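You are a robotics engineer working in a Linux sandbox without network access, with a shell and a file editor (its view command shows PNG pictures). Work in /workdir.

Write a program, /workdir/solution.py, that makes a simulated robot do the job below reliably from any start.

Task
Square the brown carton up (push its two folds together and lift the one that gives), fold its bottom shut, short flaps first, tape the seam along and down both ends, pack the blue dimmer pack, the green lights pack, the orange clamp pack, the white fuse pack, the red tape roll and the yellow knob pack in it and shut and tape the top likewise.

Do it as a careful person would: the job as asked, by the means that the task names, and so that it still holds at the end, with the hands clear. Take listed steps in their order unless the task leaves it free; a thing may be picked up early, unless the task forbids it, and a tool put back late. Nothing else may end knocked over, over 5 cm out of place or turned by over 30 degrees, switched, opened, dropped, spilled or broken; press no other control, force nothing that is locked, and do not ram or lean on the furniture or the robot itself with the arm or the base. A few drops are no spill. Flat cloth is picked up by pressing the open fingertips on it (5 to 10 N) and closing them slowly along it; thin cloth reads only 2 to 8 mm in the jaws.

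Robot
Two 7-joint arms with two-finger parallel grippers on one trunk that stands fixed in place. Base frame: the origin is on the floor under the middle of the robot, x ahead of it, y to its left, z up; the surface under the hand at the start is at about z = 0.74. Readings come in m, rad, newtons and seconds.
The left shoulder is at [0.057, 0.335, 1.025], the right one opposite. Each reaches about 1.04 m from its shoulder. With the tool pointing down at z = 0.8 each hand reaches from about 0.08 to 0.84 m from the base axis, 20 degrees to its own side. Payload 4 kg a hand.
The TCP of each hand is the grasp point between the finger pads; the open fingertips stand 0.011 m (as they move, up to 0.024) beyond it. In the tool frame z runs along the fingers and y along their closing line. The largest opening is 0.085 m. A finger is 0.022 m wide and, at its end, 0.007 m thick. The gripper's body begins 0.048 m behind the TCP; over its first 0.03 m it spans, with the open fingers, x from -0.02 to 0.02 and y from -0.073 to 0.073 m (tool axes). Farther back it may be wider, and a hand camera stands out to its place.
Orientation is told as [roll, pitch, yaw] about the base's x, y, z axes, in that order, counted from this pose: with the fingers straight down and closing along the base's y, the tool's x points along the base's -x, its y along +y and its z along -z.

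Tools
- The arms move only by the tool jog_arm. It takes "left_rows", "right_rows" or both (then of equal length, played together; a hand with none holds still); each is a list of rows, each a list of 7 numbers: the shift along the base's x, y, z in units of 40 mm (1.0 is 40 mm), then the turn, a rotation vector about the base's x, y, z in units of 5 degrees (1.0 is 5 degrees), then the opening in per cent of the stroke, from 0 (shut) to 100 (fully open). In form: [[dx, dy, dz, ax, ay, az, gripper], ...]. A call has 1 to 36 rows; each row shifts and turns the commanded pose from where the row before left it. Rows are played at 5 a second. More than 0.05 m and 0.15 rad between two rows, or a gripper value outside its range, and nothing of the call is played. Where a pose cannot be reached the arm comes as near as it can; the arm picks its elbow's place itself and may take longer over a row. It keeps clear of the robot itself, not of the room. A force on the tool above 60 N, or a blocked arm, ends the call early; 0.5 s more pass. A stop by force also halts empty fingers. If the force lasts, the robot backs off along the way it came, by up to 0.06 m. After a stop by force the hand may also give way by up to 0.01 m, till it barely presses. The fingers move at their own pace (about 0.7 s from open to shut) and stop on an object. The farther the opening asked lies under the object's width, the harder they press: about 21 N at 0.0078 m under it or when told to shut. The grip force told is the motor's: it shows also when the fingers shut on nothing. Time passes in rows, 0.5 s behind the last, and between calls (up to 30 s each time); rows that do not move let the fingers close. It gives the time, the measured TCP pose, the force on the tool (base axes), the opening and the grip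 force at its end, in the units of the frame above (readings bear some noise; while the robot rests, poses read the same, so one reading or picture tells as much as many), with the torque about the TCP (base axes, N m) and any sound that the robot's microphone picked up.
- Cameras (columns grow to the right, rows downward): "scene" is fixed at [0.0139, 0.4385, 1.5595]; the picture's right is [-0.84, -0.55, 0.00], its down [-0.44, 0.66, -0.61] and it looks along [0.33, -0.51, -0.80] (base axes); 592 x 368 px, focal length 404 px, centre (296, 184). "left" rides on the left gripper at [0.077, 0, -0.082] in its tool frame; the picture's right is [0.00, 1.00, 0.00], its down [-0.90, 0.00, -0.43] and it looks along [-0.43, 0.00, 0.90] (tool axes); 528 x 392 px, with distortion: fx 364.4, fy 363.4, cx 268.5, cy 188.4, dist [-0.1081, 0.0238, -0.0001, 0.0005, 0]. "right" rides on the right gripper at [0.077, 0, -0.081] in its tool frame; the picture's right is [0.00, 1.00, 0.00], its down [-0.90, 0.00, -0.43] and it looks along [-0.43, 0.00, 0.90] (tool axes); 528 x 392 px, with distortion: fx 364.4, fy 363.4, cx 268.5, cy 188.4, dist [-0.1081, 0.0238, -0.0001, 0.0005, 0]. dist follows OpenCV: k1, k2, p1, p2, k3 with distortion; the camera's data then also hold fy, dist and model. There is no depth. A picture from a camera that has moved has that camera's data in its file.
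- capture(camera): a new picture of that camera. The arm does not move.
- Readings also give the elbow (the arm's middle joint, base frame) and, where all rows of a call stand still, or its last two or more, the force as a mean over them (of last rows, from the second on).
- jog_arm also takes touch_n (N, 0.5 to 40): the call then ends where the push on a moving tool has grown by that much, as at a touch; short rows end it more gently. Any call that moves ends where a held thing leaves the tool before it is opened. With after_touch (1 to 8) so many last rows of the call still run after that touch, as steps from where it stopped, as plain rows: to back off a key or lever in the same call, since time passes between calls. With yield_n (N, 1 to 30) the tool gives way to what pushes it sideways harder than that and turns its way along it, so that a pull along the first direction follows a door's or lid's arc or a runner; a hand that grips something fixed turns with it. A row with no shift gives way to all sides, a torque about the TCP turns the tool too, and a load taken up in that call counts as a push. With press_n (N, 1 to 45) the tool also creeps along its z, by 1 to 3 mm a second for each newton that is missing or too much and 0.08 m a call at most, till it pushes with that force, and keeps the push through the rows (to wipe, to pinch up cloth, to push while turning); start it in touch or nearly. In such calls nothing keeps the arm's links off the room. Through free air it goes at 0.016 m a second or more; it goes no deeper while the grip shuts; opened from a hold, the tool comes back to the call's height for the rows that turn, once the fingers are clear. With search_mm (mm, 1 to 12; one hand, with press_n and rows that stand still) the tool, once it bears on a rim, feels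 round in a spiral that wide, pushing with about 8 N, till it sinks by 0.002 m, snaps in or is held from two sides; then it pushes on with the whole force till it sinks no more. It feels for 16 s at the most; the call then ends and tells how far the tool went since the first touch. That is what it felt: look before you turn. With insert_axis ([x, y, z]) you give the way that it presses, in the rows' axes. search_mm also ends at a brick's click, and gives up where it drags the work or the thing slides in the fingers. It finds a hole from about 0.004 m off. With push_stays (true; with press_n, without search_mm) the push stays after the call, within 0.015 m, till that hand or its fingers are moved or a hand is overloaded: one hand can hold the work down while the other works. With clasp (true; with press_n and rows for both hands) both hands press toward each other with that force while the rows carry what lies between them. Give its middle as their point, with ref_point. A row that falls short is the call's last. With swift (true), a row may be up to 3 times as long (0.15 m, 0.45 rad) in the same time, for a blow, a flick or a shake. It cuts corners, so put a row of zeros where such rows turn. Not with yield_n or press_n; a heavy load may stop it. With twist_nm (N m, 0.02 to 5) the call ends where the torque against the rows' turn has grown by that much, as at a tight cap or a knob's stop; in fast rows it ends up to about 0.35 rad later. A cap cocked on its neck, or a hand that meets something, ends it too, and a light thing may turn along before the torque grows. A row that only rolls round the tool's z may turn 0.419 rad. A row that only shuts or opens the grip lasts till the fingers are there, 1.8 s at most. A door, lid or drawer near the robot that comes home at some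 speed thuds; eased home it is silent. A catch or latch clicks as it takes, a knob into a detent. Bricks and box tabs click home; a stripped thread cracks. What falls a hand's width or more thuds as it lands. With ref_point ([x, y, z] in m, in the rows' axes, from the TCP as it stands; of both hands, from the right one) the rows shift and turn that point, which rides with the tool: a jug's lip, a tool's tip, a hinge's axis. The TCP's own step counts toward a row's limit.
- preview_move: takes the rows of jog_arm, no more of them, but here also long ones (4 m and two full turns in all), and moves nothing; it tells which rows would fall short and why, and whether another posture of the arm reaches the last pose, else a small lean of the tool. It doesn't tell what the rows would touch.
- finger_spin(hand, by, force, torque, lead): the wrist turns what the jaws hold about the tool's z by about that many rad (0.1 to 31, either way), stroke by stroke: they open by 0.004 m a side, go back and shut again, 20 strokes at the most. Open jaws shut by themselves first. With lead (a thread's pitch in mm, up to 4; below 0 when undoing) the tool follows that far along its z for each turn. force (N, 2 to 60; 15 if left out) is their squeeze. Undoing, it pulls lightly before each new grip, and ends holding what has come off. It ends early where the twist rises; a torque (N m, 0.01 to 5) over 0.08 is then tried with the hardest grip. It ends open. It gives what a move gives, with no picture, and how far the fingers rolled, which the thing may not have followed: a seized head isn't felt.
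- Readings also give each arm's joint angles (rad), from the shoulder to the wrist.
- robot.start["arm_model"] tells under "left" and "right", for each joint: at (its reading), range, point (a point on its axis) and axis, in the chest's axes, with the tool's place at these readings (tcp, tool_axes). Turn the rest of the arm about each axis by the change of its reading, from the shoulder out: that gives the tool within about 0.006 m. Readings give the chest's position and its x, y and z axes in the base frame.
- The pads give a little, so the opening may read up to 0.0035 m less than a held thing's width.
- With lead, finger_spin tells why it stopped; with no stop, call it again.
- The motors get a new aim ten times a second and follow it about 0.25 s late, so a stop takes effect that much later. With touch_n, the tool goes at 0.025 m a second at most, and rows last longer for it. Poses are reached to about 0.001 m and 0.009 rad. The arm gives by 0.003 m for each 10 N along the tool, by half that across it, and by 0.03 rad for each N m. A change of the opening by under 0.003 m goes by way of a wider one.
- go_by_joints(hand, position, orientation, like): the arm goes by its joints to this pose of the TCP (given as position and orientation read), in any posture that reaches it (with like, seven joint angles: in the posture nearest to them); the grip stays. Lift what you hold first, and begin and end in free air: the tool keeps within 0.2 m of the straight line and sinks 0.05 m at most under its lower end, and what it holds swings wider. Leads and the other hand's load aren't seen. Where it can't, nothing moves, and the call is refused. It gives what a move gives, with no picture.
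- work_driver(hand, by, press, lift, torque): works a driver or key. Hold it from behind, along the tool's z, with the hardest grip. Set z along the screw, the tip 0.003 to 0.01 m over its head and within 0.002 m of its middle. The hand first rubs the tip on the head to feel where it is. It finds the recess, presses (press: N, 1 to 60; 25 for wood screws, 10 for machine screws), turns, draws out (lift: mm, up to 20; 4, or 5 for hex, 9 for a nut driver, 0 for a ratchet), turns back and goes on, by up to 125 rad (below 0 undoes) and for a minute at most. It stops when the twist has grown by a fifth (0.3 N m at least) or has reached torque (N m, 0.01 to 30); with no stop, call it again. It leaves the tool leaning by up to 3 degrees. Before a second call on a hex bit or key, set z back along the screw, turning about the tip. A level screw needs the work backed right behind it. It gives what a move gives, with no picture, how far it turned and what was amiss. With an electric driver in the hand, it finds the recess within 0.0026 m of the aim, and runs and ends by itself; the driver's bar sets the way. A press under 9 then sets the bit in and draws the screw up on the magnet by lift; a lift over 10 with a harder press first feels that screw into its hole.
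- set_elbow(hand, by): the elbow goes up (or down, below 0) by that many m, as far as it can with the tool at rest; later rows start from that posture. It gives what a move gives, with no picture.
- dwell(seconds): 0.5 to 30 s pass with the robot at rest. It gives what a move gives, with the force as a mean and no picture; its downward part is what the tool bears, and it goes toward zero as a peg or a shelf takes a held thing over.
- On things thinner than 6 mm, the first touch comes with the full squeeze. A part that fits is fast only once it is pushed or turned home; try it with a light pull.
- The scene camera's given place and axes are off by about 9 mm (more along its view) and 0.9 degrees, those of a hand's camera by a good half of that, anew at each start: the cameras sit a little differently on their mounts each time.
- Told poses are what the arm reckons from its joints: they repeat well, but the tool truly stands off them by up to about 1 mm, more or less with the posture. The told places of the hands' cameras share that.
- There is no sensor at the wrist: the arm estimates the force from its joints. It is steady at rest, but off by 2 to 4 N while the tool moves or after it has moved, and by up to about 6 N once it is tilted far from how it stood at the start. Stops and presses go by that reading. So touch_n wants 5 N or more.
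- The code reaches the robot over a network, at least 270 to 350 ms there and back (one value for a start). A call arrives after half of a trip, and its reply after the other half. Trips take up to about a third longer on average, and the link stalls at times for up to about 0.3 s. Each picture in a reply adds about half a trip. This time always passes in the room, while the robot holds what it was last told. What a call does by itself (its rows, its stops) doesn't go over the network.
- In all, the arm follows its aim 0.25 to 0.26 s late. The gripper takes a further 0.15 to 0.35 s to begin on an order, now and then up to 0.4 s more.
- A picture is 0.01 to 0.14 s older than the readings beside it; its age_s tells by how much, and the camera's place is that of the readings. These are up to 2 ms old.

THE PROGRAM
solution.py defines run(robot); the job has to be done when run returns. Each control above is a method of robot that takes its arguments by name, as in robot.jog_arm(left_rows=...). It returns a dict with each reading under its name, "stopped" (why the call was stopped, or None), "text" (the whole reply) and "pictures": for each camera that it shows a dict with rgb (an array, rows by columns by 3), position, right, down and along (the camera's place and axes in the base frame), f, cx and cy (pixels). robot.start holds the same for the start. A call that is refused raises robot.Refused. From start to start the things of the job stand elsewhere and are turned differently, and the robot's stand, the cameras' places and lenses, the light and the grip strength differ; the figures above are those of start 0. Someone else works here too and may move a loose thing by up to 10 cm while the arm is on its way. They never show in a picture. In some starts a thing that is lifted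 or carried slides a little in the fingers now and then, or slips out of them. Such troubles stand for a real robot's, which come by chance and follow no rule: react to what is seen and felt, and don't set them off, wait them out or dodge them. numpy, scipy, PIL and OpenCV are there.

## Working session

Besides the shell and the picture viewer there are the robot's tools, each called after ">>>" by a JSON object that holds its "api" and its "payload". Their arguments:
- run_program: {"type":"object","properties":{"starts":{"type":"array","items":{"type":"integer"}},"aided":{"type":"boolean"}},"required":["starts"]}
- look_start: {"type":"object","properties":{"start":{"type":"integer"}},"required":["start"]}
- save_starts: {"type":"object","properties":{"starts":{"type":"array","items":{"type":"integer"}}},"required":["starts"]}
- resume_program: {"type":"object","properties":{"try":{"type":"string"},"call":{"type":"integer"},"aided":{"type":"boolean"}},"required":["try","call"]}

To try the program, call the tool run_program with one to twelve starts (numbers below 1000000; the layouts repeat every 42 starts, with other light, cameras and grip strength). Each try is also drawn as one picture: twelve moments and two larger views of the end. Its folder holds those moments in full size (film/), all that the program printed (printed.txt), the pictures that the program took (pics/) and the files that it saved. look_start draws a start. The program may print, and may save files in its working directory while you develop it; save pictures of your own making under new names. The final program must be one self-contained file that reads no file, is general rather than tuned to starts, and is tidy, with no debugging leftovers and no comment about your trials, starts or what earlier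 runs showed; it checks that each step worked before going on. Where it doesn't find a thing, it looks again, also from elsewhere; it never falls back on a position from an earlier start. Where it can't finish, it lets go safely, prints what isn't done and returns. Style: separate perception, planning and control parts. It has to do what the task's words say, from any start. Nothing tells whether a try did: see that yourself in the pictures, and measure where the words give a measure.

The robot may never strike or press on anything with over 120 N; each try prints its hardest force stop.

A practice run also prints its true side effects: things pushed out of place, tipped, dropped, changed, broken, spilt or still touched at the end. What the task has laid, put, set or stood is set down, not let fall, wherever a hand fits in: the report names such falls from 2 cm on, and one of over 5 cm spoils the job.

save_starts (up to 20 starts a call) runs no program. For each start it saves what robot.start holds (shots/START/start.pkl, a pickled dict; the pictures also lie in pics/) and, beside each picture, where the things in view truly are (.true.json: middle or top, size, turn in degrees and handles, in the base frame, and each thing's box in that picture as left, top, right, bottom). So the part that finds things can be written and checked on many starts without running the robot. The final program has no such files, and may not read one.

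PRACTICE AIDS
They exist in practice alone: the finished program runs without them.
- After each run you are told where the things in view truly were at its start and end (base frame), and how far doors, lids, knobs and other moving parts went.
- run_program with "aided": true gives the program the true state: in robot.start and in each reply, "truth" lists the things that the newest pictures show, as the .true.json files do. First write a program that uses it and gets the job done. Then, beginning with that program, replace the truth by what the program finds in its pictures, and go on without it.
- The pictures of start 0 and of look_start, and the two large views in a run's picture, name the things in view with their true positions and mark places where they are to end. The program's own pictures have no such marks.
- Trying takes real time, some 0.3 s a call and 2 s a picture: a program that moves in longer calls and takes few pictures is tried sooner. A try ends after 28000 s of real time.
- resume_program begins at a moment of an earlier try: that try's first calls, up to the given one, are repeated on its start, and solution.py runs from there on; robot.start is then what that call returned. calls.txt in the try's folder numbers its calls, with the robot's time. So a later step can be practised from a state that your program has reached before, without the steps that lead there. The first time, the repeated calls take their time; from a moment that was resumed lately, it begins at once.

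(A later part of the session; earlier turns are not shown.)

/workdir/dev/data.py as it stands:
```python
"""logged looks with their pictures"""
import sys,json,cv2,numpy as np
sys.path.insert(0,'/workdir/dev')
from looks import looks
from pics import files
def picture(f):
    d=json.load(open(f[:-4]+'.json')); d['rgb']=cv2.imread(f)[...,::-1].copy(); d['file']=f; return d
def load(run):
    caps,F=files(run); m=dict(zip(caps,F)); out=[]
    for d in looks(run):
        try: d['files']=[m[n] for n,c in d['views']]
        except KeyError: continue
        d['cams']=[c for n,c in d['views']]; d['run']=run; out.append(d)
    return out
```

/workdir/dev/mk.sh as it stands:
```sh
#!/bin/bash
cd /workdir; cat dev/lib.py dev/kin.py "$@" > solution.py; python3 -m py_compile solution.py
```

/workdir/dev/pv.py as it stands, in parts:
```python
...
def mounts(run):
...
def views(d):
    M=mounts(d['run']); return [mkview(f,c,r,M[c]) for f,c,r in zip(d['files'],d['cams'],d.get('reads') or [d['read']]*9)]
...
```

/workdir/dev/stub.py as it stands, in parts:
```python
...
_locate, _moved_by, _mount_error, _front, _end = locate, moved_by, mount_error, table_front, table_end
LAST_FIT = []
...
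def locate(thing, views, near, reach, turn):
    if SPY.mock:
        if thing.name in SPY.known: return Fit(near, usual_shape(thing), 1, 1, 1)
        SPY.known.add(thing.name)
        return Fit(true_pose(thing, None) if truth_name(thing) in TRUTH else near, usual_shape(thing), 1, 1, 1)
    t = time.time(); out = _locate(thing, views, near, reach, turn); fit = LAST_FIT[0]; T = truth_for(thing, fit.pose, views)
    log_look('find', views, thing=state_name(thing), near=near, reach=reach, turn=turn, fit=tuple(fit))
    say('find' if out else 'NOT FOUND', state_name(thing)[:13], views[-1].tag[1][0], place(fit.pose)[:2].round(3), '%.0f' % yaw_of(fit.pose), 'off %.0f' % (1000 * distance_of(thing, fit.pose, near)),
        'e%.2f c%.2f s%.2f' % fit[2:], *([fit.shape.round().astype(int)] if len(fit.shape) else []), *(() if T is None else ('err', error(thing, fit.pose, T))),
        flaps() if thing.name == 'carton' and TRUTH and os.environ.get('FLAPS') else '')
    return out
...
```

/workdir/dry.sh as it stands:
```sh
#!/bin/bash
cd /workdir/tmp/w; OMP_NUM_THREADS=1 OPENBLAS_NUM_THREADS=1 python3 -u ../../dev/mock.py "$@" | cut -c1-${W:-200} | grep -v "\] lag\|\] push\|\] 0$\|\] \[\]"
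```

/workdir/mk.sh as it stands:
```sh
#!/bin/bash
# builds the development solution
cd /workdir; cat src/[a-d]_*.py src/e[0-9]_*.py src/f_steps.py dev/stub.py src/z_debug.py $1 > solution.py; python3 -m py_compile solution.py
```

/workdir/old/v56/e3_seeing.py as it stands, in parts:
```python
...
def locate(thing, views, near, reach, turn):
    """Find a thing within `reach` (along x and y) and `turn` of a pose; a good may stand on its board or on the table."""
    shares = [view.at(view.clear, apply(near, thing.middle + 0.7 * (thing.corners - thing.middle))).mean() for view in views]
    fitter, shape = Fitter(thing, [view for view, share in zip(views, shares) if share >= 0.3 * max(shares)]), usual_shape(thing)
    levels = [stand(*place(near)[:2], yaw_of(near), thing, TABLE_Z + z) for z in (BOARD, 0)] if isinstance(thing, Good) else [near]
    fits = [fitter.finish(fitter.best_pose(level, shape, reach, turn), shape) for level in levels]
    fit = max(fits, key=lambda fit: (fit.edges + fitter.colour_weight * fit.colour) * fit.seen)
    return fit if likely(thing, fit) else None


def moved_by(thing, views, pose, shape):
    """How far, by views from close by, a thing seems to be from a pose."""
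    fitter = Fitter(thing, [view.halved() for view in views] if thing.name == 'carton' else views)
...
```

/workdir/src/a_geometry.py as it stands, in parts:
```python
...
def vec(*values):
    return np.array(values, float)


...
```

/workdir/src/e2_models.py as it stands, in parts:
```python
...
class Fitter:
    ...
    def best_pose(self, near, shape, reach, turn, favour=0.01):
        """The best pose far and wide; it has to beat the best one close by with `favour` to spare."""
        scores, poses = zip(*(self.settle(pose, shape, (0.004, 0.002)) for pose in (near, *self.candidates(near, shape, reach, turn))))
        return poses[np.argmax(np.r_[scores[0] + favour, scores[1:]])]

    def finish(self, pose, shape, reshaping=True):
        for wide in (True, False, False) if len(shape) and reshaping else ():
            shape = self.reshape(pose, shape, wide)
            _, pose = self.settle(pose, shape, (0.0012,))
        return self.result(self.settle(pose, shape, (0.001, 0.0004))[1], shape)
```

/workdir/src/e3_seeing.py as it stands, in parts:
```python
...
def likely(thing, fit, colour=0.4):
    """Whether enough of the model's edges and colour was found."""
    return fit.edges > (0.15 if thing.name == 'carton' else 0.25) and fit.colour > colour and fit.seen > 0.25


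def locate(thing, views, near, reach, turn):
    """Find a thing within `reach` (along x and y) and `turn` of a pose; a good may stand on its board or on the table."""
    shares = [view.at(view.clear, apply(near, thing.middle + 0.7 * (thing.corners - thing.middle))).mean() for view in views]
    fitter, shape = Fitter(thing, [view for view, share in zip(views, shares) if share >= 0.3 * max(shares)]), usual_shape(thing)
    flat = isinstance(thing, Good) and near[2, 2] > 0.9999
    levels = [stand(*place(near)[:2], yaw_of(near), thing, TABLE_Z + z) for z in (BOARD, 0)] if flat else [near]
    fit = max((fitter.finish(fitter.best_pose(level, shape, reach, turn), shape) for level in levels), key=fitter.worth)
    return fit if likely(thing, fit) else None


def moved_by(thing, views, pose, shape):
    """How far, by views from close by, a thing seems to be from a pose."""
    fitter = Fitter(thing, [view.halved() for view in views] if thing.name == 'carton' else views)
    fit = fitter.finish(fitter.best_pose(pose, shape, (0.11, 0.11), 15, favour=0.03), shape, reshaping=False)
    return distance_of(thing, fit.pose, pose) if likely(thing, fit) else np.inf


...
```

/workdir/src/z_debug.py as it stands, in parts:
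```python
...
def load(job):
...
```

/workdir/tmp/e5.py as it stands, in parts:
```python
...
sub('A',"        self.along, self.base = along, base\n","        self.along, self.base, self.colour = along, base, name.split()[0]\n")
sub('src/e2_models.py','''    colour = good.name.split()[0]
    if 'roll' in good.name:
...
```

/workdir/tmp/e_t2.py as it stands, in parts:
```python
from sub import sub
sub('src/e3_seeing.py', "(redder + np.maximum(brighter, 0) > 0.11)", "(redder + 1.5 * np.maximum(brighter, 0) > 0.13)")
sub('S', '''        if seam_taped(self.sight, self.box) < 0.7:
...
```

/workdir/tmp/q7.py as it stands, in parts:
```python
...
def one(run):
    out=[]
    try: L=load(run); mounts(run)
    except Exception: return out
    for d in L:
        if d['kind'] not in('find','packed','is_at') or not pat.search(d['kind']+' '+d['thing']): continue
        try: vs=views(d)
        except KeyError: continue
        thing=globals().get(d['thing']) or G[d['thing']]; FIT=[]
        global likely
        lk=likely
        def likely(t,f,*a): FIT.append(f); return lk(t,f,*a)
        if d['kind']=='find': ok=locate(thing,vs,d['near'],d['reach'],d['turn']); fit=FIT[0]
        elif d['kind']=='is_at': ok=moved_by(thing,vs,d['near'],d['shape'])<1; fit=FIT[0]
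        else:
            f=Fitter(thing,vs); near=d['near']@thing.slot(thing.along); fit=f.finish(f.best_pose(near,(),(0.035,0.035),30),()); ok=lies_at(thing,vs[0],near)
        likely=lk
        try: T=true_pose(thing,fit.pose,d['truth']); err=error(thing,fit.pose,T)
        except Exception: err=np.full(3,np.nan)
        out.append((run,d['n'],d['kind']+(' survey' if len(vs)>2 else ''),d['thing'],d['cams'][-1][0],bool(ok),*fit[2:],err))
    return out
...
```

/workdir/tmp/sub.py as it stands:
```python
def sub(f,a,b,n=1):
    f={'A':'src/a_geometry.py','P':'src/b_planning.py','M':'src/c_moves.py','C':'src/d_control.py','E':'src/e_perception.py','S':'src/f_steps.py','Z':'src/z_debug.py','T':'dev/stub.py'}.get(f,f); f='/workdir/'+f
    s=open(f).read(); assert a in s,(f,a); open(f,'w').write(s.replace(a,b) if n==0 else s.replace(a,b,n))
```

```bash
cd /workdir && cat src/c_moves.py
```

```text
# ---------------------------------------------------------------- planning: the moves
# A move is a dict of the ways in which each hand can do its part, mostly in the frame of the thing worked on.
# The flat carton's frame lies on the table under the middle of its lower long wall, y toward the left fold.
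# The squared carton's frame is in its middle, x along the seam, z toward the end that is being worked on.
# The tape gun's frame is in its roller, x toward the nose, y toward the roll.

CLASP_OPENING = 0.06
STRADDLE_OPENING = 0.07
HOLD_OPENING = 0.04
GUN_OPENING = 0.055
TURNING_STYLES = ((1, 33, 60), (1, 33, 72), (1, 47, 60), (1, 47, 72), (1, 60, 72), (-1, 60, 33), (-1, 60, 47), (-1, 60, 60))

GUN_SWIVEL = 21.7                                                                       # of the gun in the fingers
GUN_PICK = frame((-0.188, 0.0335, 0), ry(-14) @ rz(180) @ DOWN)                         # the hand on the lying gun
GUN_GRIP = frame((-0.195, 0.0335, -0.0045), ry(-16 - GUN_SWIVEL) @ rz(180) @ DOWN)      # its handle's end against the palm
GUN_NOSE = vec(0.012, 0, -GUN_HALF)
GUN_BALLS = np.array([(0, 0, 0, 0.028), (-0.05, 0.025, 0, 0.035), (-0.105, 0.058, 0, 0.06), (-0.16, 0.035, 0, 0.03),
                      (-0.24, 0.0335, 0, 0.02), (-0.285, 0.0335, 0, 0.027)])
GUN_LOAD = np.column_stack([apply(inverse(GUN_GRIP), GUN_BALLS[:, :3]), GUN_BALLS[:, 3]])


def sighting(point, distance, R):
    """The hand's pose at which a point lies `distance` from its camera, amid what the fingers leave clear of the picture."""
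    return with_point(point, R @ DOWN, (0.077 - distance * sin(16), 0, distance * cos(16) - 0.082))


def surveying(point, yaw, pitch):
    return [Way(abs(more) / 40, view=sighting(point, distance, rz(yaw) @ ry(pitch + more)))
            for distance, more in ((0.43, 0), (0.41, 12), (0.45, -12))]


def viewing(hand, point, distance, yaw, side=None):
    """Look at a point from above, or from `side`; best with the picture's rows along the bearing `yaw`."""
    tilts = (0, 15, 30) if side is None else (50, 35)
    side = unit(vec(0.06 - point[0], 0.335 * SIDE[hand] - point[1], 0)) if side is None else side
    return {hand: [Way(cost + abs(tilt - tilts[0]) / 60,
                       view=sighting(point, distance + more, about(np.cross(EZ, side), tilt) @ rz(yaw + turn) @ ry(10)))
                   for turn, cost, more in ((-90, 0, 0), (90, 0, 0), (0, 0.3, 0.03), (180, 0.3, 0.03)) for tilt in tilts]}


def parking(hand, work):
    """Hold the hand high on its own side, well away from the place of work."""
    spots = [vec(x, y * SIDE[hand], 1.12) for x, y in ((0.4, 0.36), (0.36, 0.46), (0.32, 0.56), (0.28, 0.66))]
    return {hand: [Way(abs(turn) / 400 + 0.1 * i + 8 * max(0, 0.42 - norm((spot - work)[:2])), park=frame(spot, rz(turn) @ DOWN))
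                   for i, spot in enumerate(spots) for turn in (0, -90, 90, 180)]}


def dragging(start, goal):
    """Slide the flat carton over the table under the open fingertips of both hands; failing that, of one."""
    def way(y, turn, lean, cost):
        def tips(z):
            return with_point((0, y, z), rz(turn) @ ry(-lean) @ DOWN, (-FINGER * np.sign(lean), 0, tip_depth(STROKE)))

        return Way(cost + lean / 100, hover=start @ tips(0.12), above=start @ tips(0.025), press=start @ tips(0.004),
                   drag=course @ tips(0.004), clear=goal @ tips(0.1))

    course = [blend(start, goal, share) for share in np.linspace(0, 1, 4)]
    return [{hand: [way(y, turn * SIDE[hand], lean, cost) for turn, lean in ((0, 0), (0, 20), (-50, 20), (-90, 20))] for hand, y in spots.items()}
            for cost, spots in ((0, {'left': 0.04, 'right': -0.18}), (12, {'right': -0.07}), (12, {'left': -0.07}))]


def squaring(higher=0.0):
    """Push the folds together till the right one rises, lead it up and then past upright, as card springs back."""
    def left(y, lean):
        return with_point((0, y, 2 * FINGER * sin(lean)), rx(-lean) @ rz(-90) @ DOWN, (-FINGER, 0, tip_depth(CLASP_OPENING)))

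    def right(y, z, lean, finger, yaw):
        side = finger * (STROKE / 2 + 0.001 * (finger + 1)) * cos(yaw)
        return with_point((0, y, z), rx(lean) @ rz(yaw) @ DOWN, (0, side, tip_depth(STROKE)))

    def inward(a):
        return np.interp(a, (8, 20, 45), (0.025, 0.008, 0.002)), 0.11 * (1 - cos(a))

    def backing(a):
        return left(LENGTH / 2 - sum(inward(a)), np.interp(a, (20, 50, 90), (9, 13, 26)))

    def lifting(a, yaw):
        press, slide = inward(a)
        rise = WIDTH * sin(a) + np.interp(a, (8, 20, 90), (0.0087 + higher, 0.0024, -0.001))
        return right(-LENGTH / 2 - slide + press - WIDTH * cos(a), rise, 25, -1, yaw)

    def leaning(a, lean, yaw):
        return right(-LENGTH / 2 - 0.115 + STROKE - WIDTH * cos(a), 0.0035 + 0.137 * sin(a), lean, 1, yaw)

    opening, rising, over = (4, 8, 12, 16, 20), (30, 45, 60, 75, 90), np.linspace(99, 137, 5)
    near, up = left(LENGTH / 2 + 0.007, 9), backing(90)
    away = shifted(up, (0, 0.16, 0.24))
    ways = {'left': [Way(hover=raised(near, 0.12), above=raised(near, 0.02), down=near, push=backing(0),
                         open=[backing(a) for a in opening], rise=[backing(a) for a in rising], level=[up] * 2,
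                         leave=[shifted(up, (0, 0.03, 0)), away], over=[away] * 5, back=[away] * 3)], 'right': []}
    for yaw in (0, 180):
        near, up = right(-LENGTH / 2 - WIDTH - 0.010, 0.0087 + higher, 25, -1, yaw), leaning(90, 0, yaw)
        ways['right'].append(Way(
            hover=raised(near, 0.12), above=raised(near, 0.02), down=near, push=lifting(0, yaw),
            open=[lifting(a, yaw) for a in opening], rise=[lifting(a, yaw) for a in rising],
            level=[leaning(90, 25, yaw), up], leave=[up] * 2, over=[leaning(a, 0, yaw) for a in over],
            back=[leaning(115, 0, yaw), up, raised(up, 0.08)]))
    return ways


def wall_grip(normal, lean, slant, side, point):
    """Both fingertips on a wall; the hand stands `slant` degrees off it, toward `lean`, and may rock past 90."""
    R = axes_from(-(normal * sin(slant) + lean * cos(slant)), side * (normal * cos(slant) - lean * sin(slant)))
    edge = np.sign(cos(slant))
    return with_point(point + lean * FINGER * edge, R, (-FINGER * side * edge, 0, tip_depth(CLASP_OPENING)))


def clasping(course, goal, axis, half, middle, styles):
    """Clasp the carton by the two walls that face along `axis` and lead it through `course`.

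    A style is the direction that the hand leans to, the side of its camera and its slant at each pose.
    """
    ways = {hand: [] for hand in HANDS}
    for hand, (lean, side, slants) in itertools.product(HANDS, styles):
        normal, slants = axis * SIDE[hand], np.broadcast_to(slants, len(course))
        grips = [pose @ wall_grip(normal, lean, slant, side, middle + normal * (half - 0.006)) for pose, slant in zip(course, slants)]
        near, part = (shifted(grips[i], course[i][:3, :3] @ normal * 0.028) for i in (0, -1))
        ways[hand].append(Way(goal=goal, hover=raised(near, 0.1), near=near, clasp=grips[0], course=grips[1:-1],
                              land=grips[-1], part=part, clear=raised(part, 0.1)))
    return ways


def skimming(poses, corners, lifts):
    """The poses with the carton's lowest corner so far over the table."""
    return [raised(pose, TABLE_Z + lift - apply(pose, corners)[:, 2].min())
            for pose, lift in zip(poses, np.broadcast_to(lifts, len(poses)))]


def standing_up(start, goal):
    poses = skimming([blend(start, goal, share) for share in np.linspace(0, 1, 10)], TUBE.corners, 0.015)
    leans = [EZ * sin(a) - EY * cos(a) for a in (20, 40, 60, 80)]
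    styles = [(lean, side, slant) for lean in leans for side, slant in ((1, 33), (1, 47), (-1, 66))]
    return clasping([start] + poses + [goal], goal, EX, END, vec(0, 0, 0), styles)


def turning_over(start, middle):
    """Bring the carton to the pose `middle`, and turn it there end over end."""
    poses = [blend(start, middle, share) for share in np.linspace(0, 1, 4)]
    poses += [middle @ frame(R=ry(a)) for a in np.linspace(0, 180, 13)[1:]]
    shares = np.r_[np.zeros(5), np.linspace(0, 1, 13)[1:], 1]
    lifts = np.interp(shares[1:-1], (0, 0.3, 0.8, 1), (0.015, 0.05, 0.06, 0.03))
    course = [start] + skimming(poses, BOTTOM_TAPED.corners, lifts) + skimming(poses[-1:], BOTTOM_TAPED.corners, 0)
    styles = [(EZ, side, np.interp(shares, (0, 0.3, 0.7, 1), (first, 80, 100, 180 - last)))
              for side, first, last in TURNING_STYLES]
    return clasping(course, course[-1] @ frame(R=ry(180)), EY, WIDTH / 2 + CARD, EZ * -0.028, styles)


def reaching_sides():
    """The first part of turning the carton over."""
    return {hand: [Way(hover=way['hover'], near=way['near']) for way in ways]
            for hand, ways in turning_over(np.eye(4), np.eye(4)).items()}


def swinging(start, goal, lift):
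    """Pinch a long flap and swing the empty carton round by it; one move for each hand."""
    course = [raised(blend(start, goal, share), lift) for share in np.linspace(0, 1, 5)]
    grips = [frame((0, side * (WIDTH + CARD) / 2, RIM + 0.05), ry(pitch) @ rz(turn) @ DOWN)
             for side, turn, pitch in itertools.product((-1, 1), (0, 180), (0, -25, 25))]
    back = frame((0, 0, -0.07))
    return [{hand: [Way(hover=start @ grip @ back, pinch=start @ grip, lift=course[0] @ grip, course=course[1:] @ grip,
                        land=goal @ grip, clear=goal @ grip @ back) for grip in grips]} for hand in ('right', 'left')]


def hinge_of(side):
    """For the carton's sides in the order +x, +y, -x, -y: the outward direction, and the middle of the upper flap's crease."""
    outward = rz(90 * side) @ EX
    return outward, outward * vec(LENGTH + CARD, WIDTH + CARD, 0) / 2 + EZ * (RIM if side % 2 else RIM - CARD)


def leaning_out(outward, lean, aside):
    return about(outward, aside) @ axes_from(-(EZ * cos(lean) + outward * sin(lean)), outward)


def folding(side, shape, last, radius, leans):
    """Push a flap in with shut fingers. `leans` holds choices of (outward, sideways) lean of the hand."""
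    def tip(angle, lean, aside):
        run, face = EZ * cos(angle) - outward * sin(angle), outward * cos(angle) + EZ * sin(angle)
        R = leaning_out(outward, np.interp(angle, (110, 135), (lean, min(lean, 9))), aside)
        point = hinge + run * np.interp(angle, (0, 90), (0.05, radius)) + face * (CARD / 2 + FINGER * abs(face @ R[:, 0]))
        if side % 2 == 0:
            point[1] += 0.05 * R[1, 2]      # keeps the knuckles midway between the long flaps
        return with_point(point, R, (0, 0, tip_depth(0)))

    (outward, hinge), first = hinge_of(side), min(shape[1 + side], 0)
    return [Way(abs(lean[1]) / (100 if side % 2 else 40) + 0.4 * (lean[0] < 10), hover=shifted(tip(first, *lean), outward * 0.025 + EZ * 0.04),
                beside=shifted(tip(first, *lean), outward * 0.025), start=[tip(0, *lean), tip(24, *lean)],
                fold=[tip(a, *lean) for a in np.linspace(24, last, 8)[1:]],
                back=[tip(a, *lean) for a in np.linspace(last, 40, 5)[1:]] + [shifted(tip(40, *lean), outward * 0.04 + EZ * 0.06)])
            for lean in leans]


def short_flaps(shape, empty):
    """In the empty carton they can be folded so far that they stay level."""
    last, leans = (152, ((15, 0), (2, 0), (15, -14))) if empty else (112, ((15, 0), (15, -20), (2, 0), (2, -20)))
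    return {hand: folding(1 - SIDE[hand], shape, last, 0.05, leans) for hand in HANDS}


def long_leans(hand):
    return (30, 0), (45, 0), (30, -20 * SIDE[hand]), (30, 20 * SIDE[hand])


def long_flaps(shape, hands=HANDS):
    return {hand: folding(2 - SIDE[hand], shape, 97, 0.04, long_leans(hand)) for hand in hands}


def spreading(shape):
    """Bend both long flaps a little outward from inside, so that the short ones pass between them."""
    def ways(side, leans):
        def finger(angle, lean, aside):
            edge = hinge + (FLAP + CARD / 2) * (EZ * cos(angle) - outward * sin(angle))
            return with_point(edge - outward * CARD / 2, leaning_out(outward, lean, aside), (FINGER, 0, tip_depth(0) - 0.02))

        (outward, hinge), first = hinge_of(side), max(shape[1 + side], 0) + 12
        return [Way(abs(lean[1]) / 100, hover=raised(finger(first, *lean), 0.06), inside=finger(first, *lean),
                    spread=[finger(0, *lean), finger(-22, *lean)], back=[finger(5, *lean), raised(finger(5, *lean), 0.05)]) for lean in leans]

    return {hand: ways(2 - SIDE[hand], long_leans(hand)) for hand in HANDS}


def pressing(spot, depth, opening, turns, height=0.09):
    """The left hand's fingertips come down on a spot of the carton's top, with any of the turns given."""
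    return {'left': [Way(cost, **{stage: with_point((*spot, TOP + z), R @ DOWN, (0, 0, tip_depth(opening)))
                                  for stage, z in (('hover', height), ('press', -depth))}) for R, cost in turns]}


def keeping_short_flaps():
    return pressing((0, 0.028), 0.009, STROKE, [(rx(-3) @ rz(-90), 0), (rx(-10) @ rz(-90), 0.3)])


def straddling():
    """Hold both long flaps down, a finger on each."""
    turns = [(rz(yaw) @ ry(-lean), abs(yaw) / 150) for yaw, lean in ((0, 8), (0, 15), (-25, 8), (-25, 15), (-40, 22))]
    return pressing((-0.047, 0), 0.007, STRADDLE_OPENING, turns, 0.07)


def steadying():
    """Hold the carton down behind the gun."""
    turns = [(rz(yaw) @ rx(-lean) @ rz(-90), yaw / 150 + abs(lean - 30) / 50) for yaw in (0, 30) for lean in (30, 45)]
    return pressing((0.045, 0.02), 0.007, HOLD_OPENING, turns, 0.05)


def taping():
    """Roll up the far end, along the seam and down the near end, and tilt the blade into the tape."""
    def at(*marks):
        return [frame((x, 0, TOP + z), ry(pitch) @ rx(90)) @ GUN_GRIP for x, z, pitch in marks]

    out, on = END + ROLLER, ROLLER - 0.004
    middle = Way(along=at((0.03, on, 86), (0, on, 74), (-0.03, on - 0.002, 62), (-0.06, on - 0.004, 50), (-0.09, on - 0.006, 38)))
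    near = Way(corner=at((-0.09, on - 0.006, 38), (0.002 - END, on, 37), (-out, on + 0.003, 37), (-out - 0.009, 0.002, 37),
                         (-out - 0.008, -0.014, 37)),
               press=at((0.008 - out, -0.014, 37)), leg=at((0.008 - out, -0.046, 37)),
               cut=at((0.008 - out, -0.046, 55), (0.008 - out, -0.046, 61)),
               leave=at((-out - 0.012, -0.044, 58), (-out - 0.025, -0.036, 66), (-out - 0.03, -0.01, 70)))
    return {'right': [Way(then=(middle, near), hover=at((out + 0.015, 0.08, 68)),
                          beside=at((out + 0.018, 0.03, 74), (out + 0.018, -0.015, 86), (out + 0.015, -0.048, 86)),
                          press=at((out - 0.014, -0.048, 86)), leg=at((out - 0.014, -0.01, 86)),
                          corner=at((out - 0.005, 0.004, 86), (END + 0.003, ROLLER, 86), (END - 0.006, on + 0.003, 86), (END - 0.016, on, 86)),
                          along=at((0.03, on, 86)))]}


def starting_tape():
    """The left hand holds the flaps down while the right one begins to tape."""
    move = taping()
    rest = len(move['right'][0].path) - 1
    return {'left': [Way(way.cost, hover=way['hover'], press=[way['press'][0]] * rest) for way in straddling()['left']], **move}


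def tilted_gun(grip, angle):
    """The hand's pose when it keeps its pitch while the gun, held by `grip`, turns about its nose on the table."""
    return frame(GUN_NOSE + ry(angle) @ (place(grip) - GUN_NOSE), GUN_PICK[:3, :3])


def taking_gun():
    """Lift the handle with a light grip, so that the gun swivels till the handle's end rests against the palm."""
    swivel = [tilted_gun(GUN_PICK, a) for a in np.linspace(0, GUN_SWIVEL, 5)[1:]]
    return {'right': [Way(hover=raised(GUN_PICK, 0.12), above=raised(GUN_PICK, 0.03), grip=GUN_PICK, swivel=swivel,
                          lift=raised(swivel[-1], 0.13))]}


def setting_down(lower):
    """Set a held thing down through these poses of the hand."""
    return Way(hover=raised(lower[0], 0.1), above=raised(lower[0], 0.01), lower=lower, clear=raised(lower[-1], 0.12))


def laying_gun():
    return setting_down([tilted_gun(GUN_GRIP, a) for a in np.linspace(GUN_SWIVEL, 0.6, 5)])


def good_grip(good):
    """The hand on a good, across its width; it leans so that it keeps clear of the carton's end."""
    _, width, height = good.size
    pitch = np.interp(abs(good.along), (0.02, 0.021, 0.045, 0.062), (-12, 12, 12, 20))
    grip = with_point((0, 0, height / 2 - min(0.022, height - 0.006)), ry(pitch) @ rz(180) @ DOWN,
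                      (FINGER * np.sign(pitch), 0, tip_depth(width)))
    grip[0, 3] = 0.012 * sin(pitch)
    return grip


def putting(good, box, along):
    """Set a held good on a place in the carton: the ways, for either hand."""
    facings = (0, 180) if abs(along) < 0.02 else (0,) if along < 0 else (180,)
    puts = [box @ good.slot(along) @ frame((0, 0, 0.001), rz(facing)) @ good_grip(good) for facing in facings]
    overs = [raised(put, place(box)[2] + RIM + FLAP + 0.06 - place(put)[2]) for put in puts]
    return [Way(over=over, put=put, clear=over) for put, over in zip(puts, overs)]


def packing(good, pose, box):
    """The same, beginning with taking the good."""
    ways = []
    for way, turn in itertools.product(putting(good, box, good.along), range(0, 360, 90 if good.size[0] == good.size[1] else 180)):
        pick, over = pose @ frame(R=rz(turn)) @ good_grip(good), way['over'][0]
        up = blend(pick, over, 0.15)
        up[2, 3] = over[2, 3]
        ways.append(Way(hover=raised(pick, 0.1), above=raised(pick, 0.03), grip=pick, lift=raised(pick, 0.07), up=up, **way.stages))
    return ways


def fetching(good, pose, home):
    """Bring a fallen good back to its own place; the hand turns it flat on the way."""
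    ways, back = [], frame((0, 0, -0.04))
    for turn, angle, facing in itertools.product(range(0, 360, 90), range(-180, 180, 15), (0, 180)):
        width, lean = good.size[(1 + turn // 90) % 2], wrap(angle, 180)
        tips, tilt = (0, 0, tip_depth(width)), max(0, abs(lean) - 45)       # by `tilt` it settles when it is let go
        pick = pose @ with_point((0, 0, 0), rz(turn) @ ry(angle) @ DOWN, tips)
        put = home @ with_point((0, 0, 0.001 + 0.03 * sin(tilt)), rz(turn + facing) @ ry(np.clip(lean, -45, 45)) @ DOWN, tips)
        if pick[2, 2] < -0.55 and abs(pick[2, 1]) < 0.6 and tilt < 20:
            ways.append(Way(8 * width + 2 * abs(pick[2, 1]) + pick[2, 2] + 1 + abs(lean) / 100,
                            hover=raised(pick @ back, 0.06), above=pick @ back, grip=pick,
                            up=[raised(pick, 0.06), raised(blend(pick, put, 0.1), 0.22)], over=[raised(put, 0.22), raised(put, 0.03)],
                            put=put, clear=[put @ back, raised(put @ back, 0.06)]))
    return ways
```

```bash
cd /workdir/tmp && time OMP_NUM_THREADS=1 python3 q7.py "find (OPEN|TOP_BEGUN|BOTTOM_BEGUN|TUBE)" 054 2>&1 | tail -40; cat sub.py
```

```text
find BOTTOM_BEGUN 25 ok 25 e [0.35 0.36 0.43] c [0.86 0.9  0.93] err [3.  4.9 5.6]
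find OPEN 68 ok 67 e [0.11 0.21 0.31] c [0.69 0.79 0.92] err [ 2.1 10.  48. ]
      05459 250 r True [0.22 0.83 1.  ] [-11.   6.   0.]
      06184 185 r False [0.11 0.97 1.  ] [  1. -48. -84.]
find TOP_BEGUN 15 ok 15 e [0.28 0.28 0.31] c [0.74 0.77 0.81] err [6.9 8.9 9.5]
find TUBE 88 ok 87 e [0.14 0.24 0.3 ] c [0.73 0.88 0.94] err [ 1.7  4.1 16. ]
      05569 81 l True [0.19 0.96 0.93] [  2. -14.  -0.]
      05569 90 l False [0.14 0.95 1.  ] [ 13.  -9. -10.]
      06182 74 l True [0.22 0.91 0.91] [  6. -11.  -0.]
def sub(f,a,b,n=1):
    f={'A':'src/a_geometry.py','P':'src/b_planning.py','M':'src/c_moves.py','C':'src/d_control.py','E':'src/e_perception.py','S':'src/f_steps.py','Z':'src/z_debug.py','T':'dev/stub.py'}.get(f,f); f='/workdir/'+f
    s=open(f).read(); assert a in s,(f,a); open(f,'w').write(s.replace(a,b) if n==0 else s.replace(a,b,n))
real	2m45.458s
user	5m17.046s
sys	0m1.460s
```

```bash
cd /workdir/tmp && python3 - <<'E'
from sub import sub
sub('src/e3_seeing.py','''    fit = max((fitter.finish(fitter.best_pose(level, shape, reach, turn), shape) for level in levels), key=fitter.worth)
    return fit if likely''','''    fits = [fitter.finish(fitter.best_pose(level, shape, reach, turn), shape) for level in levels]
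    if isinstance(thing, Carton) and not thing.long:     # leaning long flaps look much like a shift
        for lean in (-7, 5):
            other = shape + vec(0, 0, lean, 0, lean)
            fits.append(fitter.finish(fitter.best_pose(fits[0].pose, other, (0.016, 0.016), 2, favour=0), other))
    fit = max(fits, key=fitter.worth)
    return fit if likely''')
E
time OMP_NUM_THREADS=1 python3 q7.py "find (OPEN|TOP_BEGUN|BOTTOM_BEGUN|TUBE)" 054 2>&1 | tail -40
```

```text
find BOTTOM_BEGUN 25 ok 25 e [0.41 0.43 0.46] c [0.86 0.9  0.93] err [1.3 1.7 4. ]
find OPEN 68 ok 68 e [0.21 0.27 0.32] c [0.69 0.77 0.92] err [ 1.9  3.2 44.8]
      06184 185 r True [0.21 0.96 1.  ] [ -2. -45. -89.]
find TOP_BEGUN 15 ok 15 e [0.34 0.34 0.36] c [0.71 0.74 0.8 ] err [1.7 2.7 3.9]
find TUBE 88 ok 88 e [0.22 0.28 0.31] c [0.73 0.86 0.94] err [ 1.4  2.3 12.8]
      05569 81 l True [0.24 0.91 0.92] [ -4. -12.  -0.]
real	7m31.640s
user	14m20.730s
sys	0m0.799s
```

```bash
cd /workdir && grep -n "" runs/061_start84/out.txt | sed -n '/STEP 7/,/STEP 8/p' | cut -c1-220; grep -n "" runs/055_start69/out.txt | sed -n '/STEP 2/,/STEP 4/p' | cut -c1-200
```

```text
82:[156 458s] STEP 7 turn the carton over call 156 cpu 111 real 1019
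83:[156 458s]   spot turn_over 6.3s [ 0.38  -0.069] -5 0.0 [0.1 0.4]
84:[156 458s]   plan turn_over carry 1.6s cost 100.0 []
85:[156 458s]   plan turn_over carry 1.6s cost 8.4 [('l', '5.6', 1, 0, 1), ('r', '2.8', 3, 0, 1)]
86:[156 458s]   plan turn_over carry 1.8s cost 12.0 [('l', '6.7', 1, 0, 1), ('r', '5.3', 3, 0, 1)]
87:[165 490s] clasped L F[-7. 10.  2.] e[-4.  4. -2.] w60.8 R F[ 5. -8.  1.] e[ 4. -5.  0.] w61.1
88:  [166] TEXT ['stopped in row 6 (right hand): the held thing left the tool; the commanded pose is now the measured one']
89:[168 503s] landed L F[-1. 16.  1.] e[2. 5. 0.] w60.8 R F[ -2. -13.   1.] e[ 1. -8. -1.] w61.1
90:  [169] TEXT ['stopped in row 3 (right hand): the held thing left the tool; the commanded pose is now the measured one']
91:[174 518s] find OPEN r [ 0.378 -0.093] -5 off 3 e0.32 c0.94 s1.00 [-1  0  1  0 -4] err [-0.9  0.7  1.5 -0.2] 
92:[174 518s] NOT FOUND BOTTOM_TAPED r [ 0.378 -0.074] 6 off 104 e0.10 c0.67 s1.00 [ 3 90 90 90 90] err [-0.  19.5  0.  10.4] 
93:[174 518s]   spot station 9.4s [ 0.34  -0.094] 70 0.0 [0.  0.2 0.  0.  0.  0.2 0. ]
94:[178 540s] pinched L F[0. 3. 1.] e[ 0. -1. -0.] w59.2 R F[-1.  1.  2.] e[ 0. -0.  0.] w3.7
95:Trying again to turn the carton over: the right hand has lost its hold.
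96:[180 547s] TROUBLE ['turn_over', 'swing_to', 'play', '<lambda>', 'check_hold']
97:[180 547s]  L F[-3.  4.  1.] e[ 3. -0. -1.] w60.8 R F[2. 2. 3.] e[-2.  2. -3.] w40.3
98:[181 549s]   spot station 4.8s [ 0.34  -0.094] 70 0.0 [0.  0.2 0.  0.  0.  0.2 0. ]
99:[183 562s] moved OPEN inf e0.05 c1.28 s0.56 true [  8.1 -18.8   1.5 -48.9]
100:[183 562s]   plan look_at look_down 0.8s cost 3.5 [('l', '3.5', 8, 1, 0)]
101:[185 568s] NOT FOUND OPEN r [ 0.37  -0.122] -40 off 94 e0.11 c0.97 s1.00 [-3 -9  7  0  5] err [  0.5 -47.9   1.5 -84.3] 
102:[185 568s]   plan look_at look_down 0.8s cost 3.4 [('l', '3.4', 8, 1, 0)]
103:[187 573s] find OPEN r [ 0.368 -0.073] 44 off 111 e0.35 c0.98 s1.00 [-1  0  2  0  0] err [-1.5  1.3  1.5 -0.1] 
104:[189 581s] find OPEN r [ 0.367 -0.074] 44 off 2 e0.37 c0.96 s1.00 [ 0 -1  3  1  0] err [-2.7  0.1  1.5 -0.1] 
105:[193 592s] pinched L F[-0.  2.  1.] e[ 0. -0. -0.] w60.8 R F[0. 2. 2.] e[ 0. -0.  1.] w3.7
106:[198 603s] find OPEN r [ 0.341 -0.094] 70 off 1 e0.35 c0.93 s1.00 [ 0 -1  0  1  1] err [-0.3 -1.6  0.  -0.1] 
107:[207 633s] spread L F[ 5. -1.  3.] e[2. 0. 2.] w0.0 R F[-6.  2.  7.] e[-1. -0.  2.] w0.0
108:[211 643s] find OPEN l [ 0.346 -0.093] 70 off 5 e0.28 c0.92 s1.00 [ 0  0 -8  0 -1] err [ 4.5 -1.3  0.   0.2] 
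109:[211 643s] STEP 8 pack the blue dimmer pack call 211 cpu 171 real 1351
31:[42 110s] STEP 2 stand it bottom up call 42 cpu 85 real 903
32:[42 110s]   spot station 12.2s [ 0.412 -0.171] 45 0.0 [1.7 0.  0.  0.  0.  0. ]
33:[42 110s]   spot stand_up 15.8s [ 0.412 -0.171] 85 0.0 [0.7 0.1]
34:[46 149s] clasped L F[-2. 14.  2.] e[-0.  6. -1.] w61.6 R F[-0. -8. -0.] e[ 0. -7. -1.] w61.2
35:[47 154s] landed L F[ 0. 15.  2.] e[2. 6. 1.] w62.4 R F[ -2. -14.   6.] e[ 0. -5.  1.] w62.4
36:  [48] TEXT ['stopped in row 3 (right hand): the held thing left the tool; the commanded pose is now the measured one']
37:[54 171s] find TUBE l [ 0.413 -0.169] 85 off 3 e0.29 c0.95 s1.00 [ 0  0 -1 -1  0] err [ 0.7  0.6  0.  -0.7] 
38:[54 171s] find LYING l [ 0.341 -0.417] 85 off 71 e0.17 c0.88 s0.88 [ 0  0 -1  0 -7] err [ -71.1 -246.7    0.    -0.1] 
39:[58 185s] pinched L F[0. 1. 1.] e[ 1.  1. -0.] w3.6 R F[-1.  0.  1.] e[-0. -0.  0.] w60.4
40:[63 196s] find TUBE l [ 0.429 -0.174] 40 off 4 e0.29 c0.94 s1.00 [ 3  0 -1  0  0] err [ 0.7  0.2  0.  -0.8] 
41:[63 196s] STEP 3 fold the short bottom flaps call 63 cpu 116 real 1102
42:[66 204s] moved TUBE 102 e0.22 c1.24 s0.58 true [ 35.2 -42.3   0.  -29.1]
43:[68 212s] find TUBE l [ 0.393 -0.131] 68 off 114 e0.24 c0.86 s0.99 [ 7 -2  0  2 -1] err [-0.7  0.8  0.  -1.3] 
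44:[70 218s] find TUBE l [ 0.394 -0.132] 68 off 2 e0.27 c0.90 s1.00 [ 8  0 -1  0  0] err [ 0.1 -0.2  0.  -0.9] 
45:[77 249s] spread L F[ 4. -1.  3.] e[ 1. -0.  1.] w0.0 R F[-5.  1.  3.] e[-2.  2.  1.] w0.0
46:[81 259s] find TUBE l [ 0.396 -0.146] 69 off 16 e0.19 c0.96 s0.93 [  0   0 -12   5  -2] err [  1.9 -14.4   0.   -0.1] 
47:[88 283s] moved TUBE 42 e0.26 c0.97 s0.59 true [  1.9 -14.4   0.   -0.1]
48:[90 290s] NOT FOUND TUBE l [ 0.407 -0.14 ] 59 off 34 e0.14 c0.95 s1.00 [0 0 2 1 1] err [ 13.4  -8.8   0.  -10. ] 
49:[92 295s] find TUBE l [ 0.396 -0.133] 67 off 17 e0.21 c0.96 s1.00 [ 6  0  4  1 -2] err [ 1.9 -1.6  0.  -2.2] 
50:[97 308s] start L F[ 2.  6. -1.] e[2. 2. 0.] w0.0 R F[-3. -6. -1.] e[-1. -1. -0.] w0.0
51:[102 326s] find BOTTOM_BEGUN l [ 0.398 -0.13 ] 66 off 5 e0.46 c0.90 s1.00 [  2  88 -10  91  -5] err [ 2.  -0.5  0.  -0.6] 
52:[102 326s] STEP 4 fold the long bottom flaps call 102 cpu 137 real 1296
```

```bash
cd /workdir/tmp && cp ../old/v61/e3_seeing.py /tmp/e3_old.py 2>/dev/null; python3 - <<'E'
from sub import sub
sub('src/e3_seeing.py','''    fits = [fitter.finish(fitter.best_pose(level, shape, reach, turn), shape) for level in levels]
    if isinstance(thing, Carton) and not thing.long:     # leaning long flaps look much like a shift
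        for lean in (-7, 5):
            other = shape + vec(0, 0, lean, 0, lean)
            fits.append(fitter.finish(fitter.best_pose(fits[0].pose, other, (0.016, 0.016), 2, favour=0), other))
    fit = max(fits, key=fitter.worth)
    return fit if likely(thing, fit) else None''','''    fit = max((fitter.finish(fitter.best_pose(level, shape, reach, turn), shape) for level in levels), key=fitter.worth)
    if not likely(thing, fit):
        return None
    return fitter.with_leaning_flaps(fit) if isinstance(thing, Carton) and not thing.long else fit''')
sub('src/e3_seeing.py','shape, reshaping=False)','shape, passes=())')
sub('src/e2_models.py','''    def finish(self, pose, shape, reshaping=True):
        for wide in (True, False, False) if len(shape) and reshaping else ():''','''    def finish(self, pose, shape, passes=(True, False, False)):
        """Fit shape and pose by turns; `passes` tells for each turn whether the shape may change widely."""
        for wide in passes if len(shape) else ():''')
s=open('/workdir/src/e2_models.py').read()
s+='''
    def with_leaning_flaps(self, fit):
        """An open carton's long flaps may lean, which looks much like a shift of the whole: try that, too."""
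        shapes = [fit.shape * (1, 1, 0, 1, 0) + (0, 0, lean, 0, lean) for lean in (-7, 0, 5)]
        fits = [self.finish(self.best_pose(fit.pose, shape, (0.016, 0.016), 2, favour=0), shape, (False, False)) for shape in shapes]
        return max([fit] + fits, key=self.worth)
'''
open('/workdir/src/e2_models.py','w').write(s)
s=open('q7.py').read()
s=s.replace("ok=locate(thing,vs,d['near'],d['reach'],d['turn']); fit=FIT[0]","ok=locate(thing,vs,d['near'],d['reach'],d['turn']); fit=ok or FIT[0]")
open('q7.py','w').write(s)
sub('T',"out = _locate(thing, views, near, reach, turn); fit = LAST_FIT[0]","out = _locate(thing, views, near, reach, turn); fit = out or LAST_FIT[0]")
E
grep -n reshaping ../src/*.py ../dev/*.py; time OMP_NUM_THREADS=1 python3 q7.py "find (OPEN|TOP_BEGUN|BOTTOM_BEGUN|TUBE|LYING)" 054 2>&1 | tail -60 | cut -c1-150
```

```text
find BOTTOM_BEGUN 25 ok 25 e [0.41 0.43 0.46] c [0.85 0.9  0.94] err [1.3 2.4 3.8]
find LYING 77 ok 64 e [0.1  0.13 0.39] c [0.79 0.9  0.99] err [  7.5  87.7 256.6]
      05454 54 l False [0.15 0.97 0.91] [ -4. -50.   0.]
      05458 57 r False [0.13 0.92 0.72] [  -1. -207.    1.]
      05459 54 l False [0.1  0.97 0.94] [-24. -92.  12.]
      05460 56 l True [0.18 0.9  0.98] [ 21. -85.  -0.]
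      05462 46 r True [0.18 1.03 0.78] [  32. -217.    0.]
      05463 58 r True [0.18 1.26 0.71] [ -71. -212.    0.]
      05464 64 l True [0.23 0.92 0.99] [-49.  -7.   0.]
      055107 45 l True [0.16 0.94 1.  ] [-65. -43.   1.]
      05566 44 l False [0.14 0.97 0.98] [-54. -76.   0.]
      05569 54 l True [0.17 0.89 0.87] [ -71. -246.   -0.]
      05570 55 l False [0.12 0.91 0.9 ] [ 30. -55.  -1.]
      05571 52 l True [0.21 0.91 0.99] [ 10. -75.   0.]
      05572 58 l False [0.12 0.95 1.  ] [-68. -44.  -2.]
      05573 60 l True [0.29 1.01 0.92] [ 55. -20.  -1.]
      05574 53 l False [0.13 0.9  1.  ] [-53. -47.   1.]
      06176 54 l False [0.12 0.99 0.97] [-48. -73.  -0.]
      06178 54 r False [0.13 1.24 0.59] [-22. -54.   4.]
      06179 60 r True [0.17 1.23 0.75] [ -42. -225.    1.]
      06180 58 l False [0.12 0.89 1.  ] [-36. -49.   4.]
      06181 54 l False [0.13 0.89 1.  ] [-52. -45.   4.]
      06182 55 l False [0.11 0.92 1.  ] [-65. -43.  -1.]
      06183 46 l False [0.15 0.88 1.  ] [26. -5.  5.]
      06184 62 l True [0.18 0.91 1.  ] [-23.  -2.   4.]
      06185 44 r True [0.17 0.94 1.  ] [-59. -13.  -2.]
find OPEN 68 ok 67 e [0.11 0.26 0.32] c [0.69 0.76 0.92] err [ 1.7  3.6 48. ]
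      06184 185 r False [0.11 0.97 1.  ] [  1. -48. -84.]
find TOP_BEGUN 15 ok 15 e [0.34 0.34 0.36] c [0.71 0.75 0.79] err [1.7 2.9 3.1]
find TUBE 88 ok 87 e [0.14 0.27 0.31] c [0.66 0.86 0.94] err [ 1.3  2.7 16. ]
      05569 81 l True [0.23 0.91 0.92] [ -4. -12.  -0.]
      05569 90 l False [0.14 0.95 1.  ] [ 13.  -9. -10.]
real	7m52.996s
user	15m9.499s
sys	0m1.356s
```

```bash
cd /workdir/tmp && cat > q8.py <<'E'
exec(open('/workdir/dev/pv.py').read())
import multiprocessing as mp
def one(run):
    out=[]
    try: L=[d for d in load(run) if d['kind']=='find']; mounts(run)
    except Exception: return out
    for a,b in zip(L,L[1:]):
        if a['n']==b['n'] and a['thing']!=b['thing'] and len(b['cams'])==1 and b['thing'] in ('LYING','FLAT','BOTTOM_TAPED','BOTTOM_FOLDED','TOP_FOLDED'):
            f=[locate(globals()[d['thing']],views(d),d['near'],d['reach'],d['turn']) for d in (a,b)]
            out.append((a['thing'],b['thing'],run,a['n'],[x and round(x.edges,2) for x in f],round(a['fit'][2],2),round(b['fit'][2],2)))
    return out
runs=[r for r in sorted(os.listdir('/workdir/runs')) if r>='054']
with mp.Pool(2) as p: A=sum(p.map(one,runs,1),[])
for key in sorted({a[:2] for a in A}):
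    B=[a for a in A if a[:2]==key]; C=sorted([(a[4][0]-a[4][1],)+a[2:] for a in B if None not in a[4]])
    print(key,len(B),len(C)); 
    for c in C[:4]: print('    ',c)
E
time OMP_NUM_THREADS=1 python3 q8.py
```

```text
('BOTTOM_TAPED', 'BOTTOM_FOLDED') 8 8
     (np.float64(0.08000000000000002), '054_start64', 157, [np.float64(0.43), np.float64(0.35)], np.float64(0.43), np.float64(0.35))
     (np.float64(0.10999999999999999), '054_start63', 134, [np.float64(0.48), np.float64(0.37)], np.float64(0.48), np.float64(0.37))
     (np.float64(0.11000000000000004), '054_start58', 145, [np.float64(0.52), np.float64(0.41)], np.float64(0.52), np.float64(0.41))
     (np.float64(0.11000000000000004), '055_start72', 133, [np.float64(0.52), np.float64(0.41)], np.float64(0.52), np.float64(0.41))
('LYING', 'FLAT') 25 25
     (np.float64(0.1), '054_start59', 42, [np.float64(0.32), np.float64(0.22)], np.float64(0.32), np.float64(0.22))
     (np.float64(0.10999999999999999), '055_start66', 35, [np.float64(0.35), np.float64(0.24)], np.float64(0.35), np.float64(0.24))
     (np.float64(0.12), '055_start73', 48, [np.float64(0.37), np.float64(0.25)], np.float64(0.35), np.float64(0.25))
     (np.float64(0.13), '054_start58', 43, [np.float64(0.39), np.float64(0.26)], np.float64(0.39), np.float64(0.26))
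('OPEN', 'BOTTOM_TAPED') 15 6
     (np.float64(0.060000000000000026), '061_start79', 153, [np.float64(0.27), np.float64(0.21)], np.float64(0.27), np.float64(0.21))
     (np.float64(0.07), '054_start54', 153, [np.float64(0.33), np.float64(0.26)], np.float64(0.33), np.float64(0.26))
     (np.float64(0.08000000000000002), '061_start76', 152, [np.float64(0.34), np.float64(0.26)], np.float64(0.34), np.float64(0.26))
     (np.float64(0.10999999999999999), '061_start83', 144, [np.float64(0.31), np.float64(0.2)], np.float64(0.3), np.float64(0.2))
('TOP_TAPED', 'TOP_FOLDED') 7 7
     (np.float64(0.15999999999999998), '054_start64', 356, [np.float64(0.47), np.float64(0.31)], np.float64(0.47), np.float64(0.31))
     (np.float64(0.16999999999999998), '054_start54', 307, [np.float64(0.5), np.float64(0.33)], np.float64(0.5), np.float64(0.33))
     (np.float64(0.18), '054_start63', 368, [np.float64(0.5), np.float64(0.32)], np.float64(0.5), np.float64(0.32))
     (np.float64(0.2), '054_start59', 361, [np.float64(0.51), np.float64(0.31)], np.float64(0.51), np.float64(0.31))
('TUBE', 'LYING') 25 12
     (np.float64(0.040000000000000036), '055_start73', 60, [np.float64(0.33), np.float64(0.29)], np.float64(0.33), np.float64(0.29))
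     (np.float64(0.11999999999999997), '054_start64', 64, [np.float64(0.35), np.float64(0.23)], np.float64(0.35), np.float64(0.23))
     (np.float64(0.11999999999999997), '055_start68', 51, [np.float64(0.29), np.float64(0.17)], np.float64(0.29), np.float64(0.16))
     (np.float64(0.12), '054_start63', 58, [np.float64(0.3), np.float64(0.18)], np.float64(0.3), np.float64(0.18))
real	3m19.263s
user	6m32.782s
sys	0m1.642s
```

```bash
cd /workdir && sed -i 's/Pinch a long flap and swing the empty carton round by it/Pinch a long flap and swing the carton round by it/' src/c_moves.py && ./mk.sh && ./dry.sh 2 | tail -5; ls *.txt
```

```text
[293 653s] HEARD 
[296 661s] HEARD []
[307 688s] STEP 17 put the tape gun back call 307 cpu 70 real 70
[307 688s] STEP 18 take the hands away call 307 cpu 70 real 70
[309 698s] DONE
drop.txt
resume.txt
```

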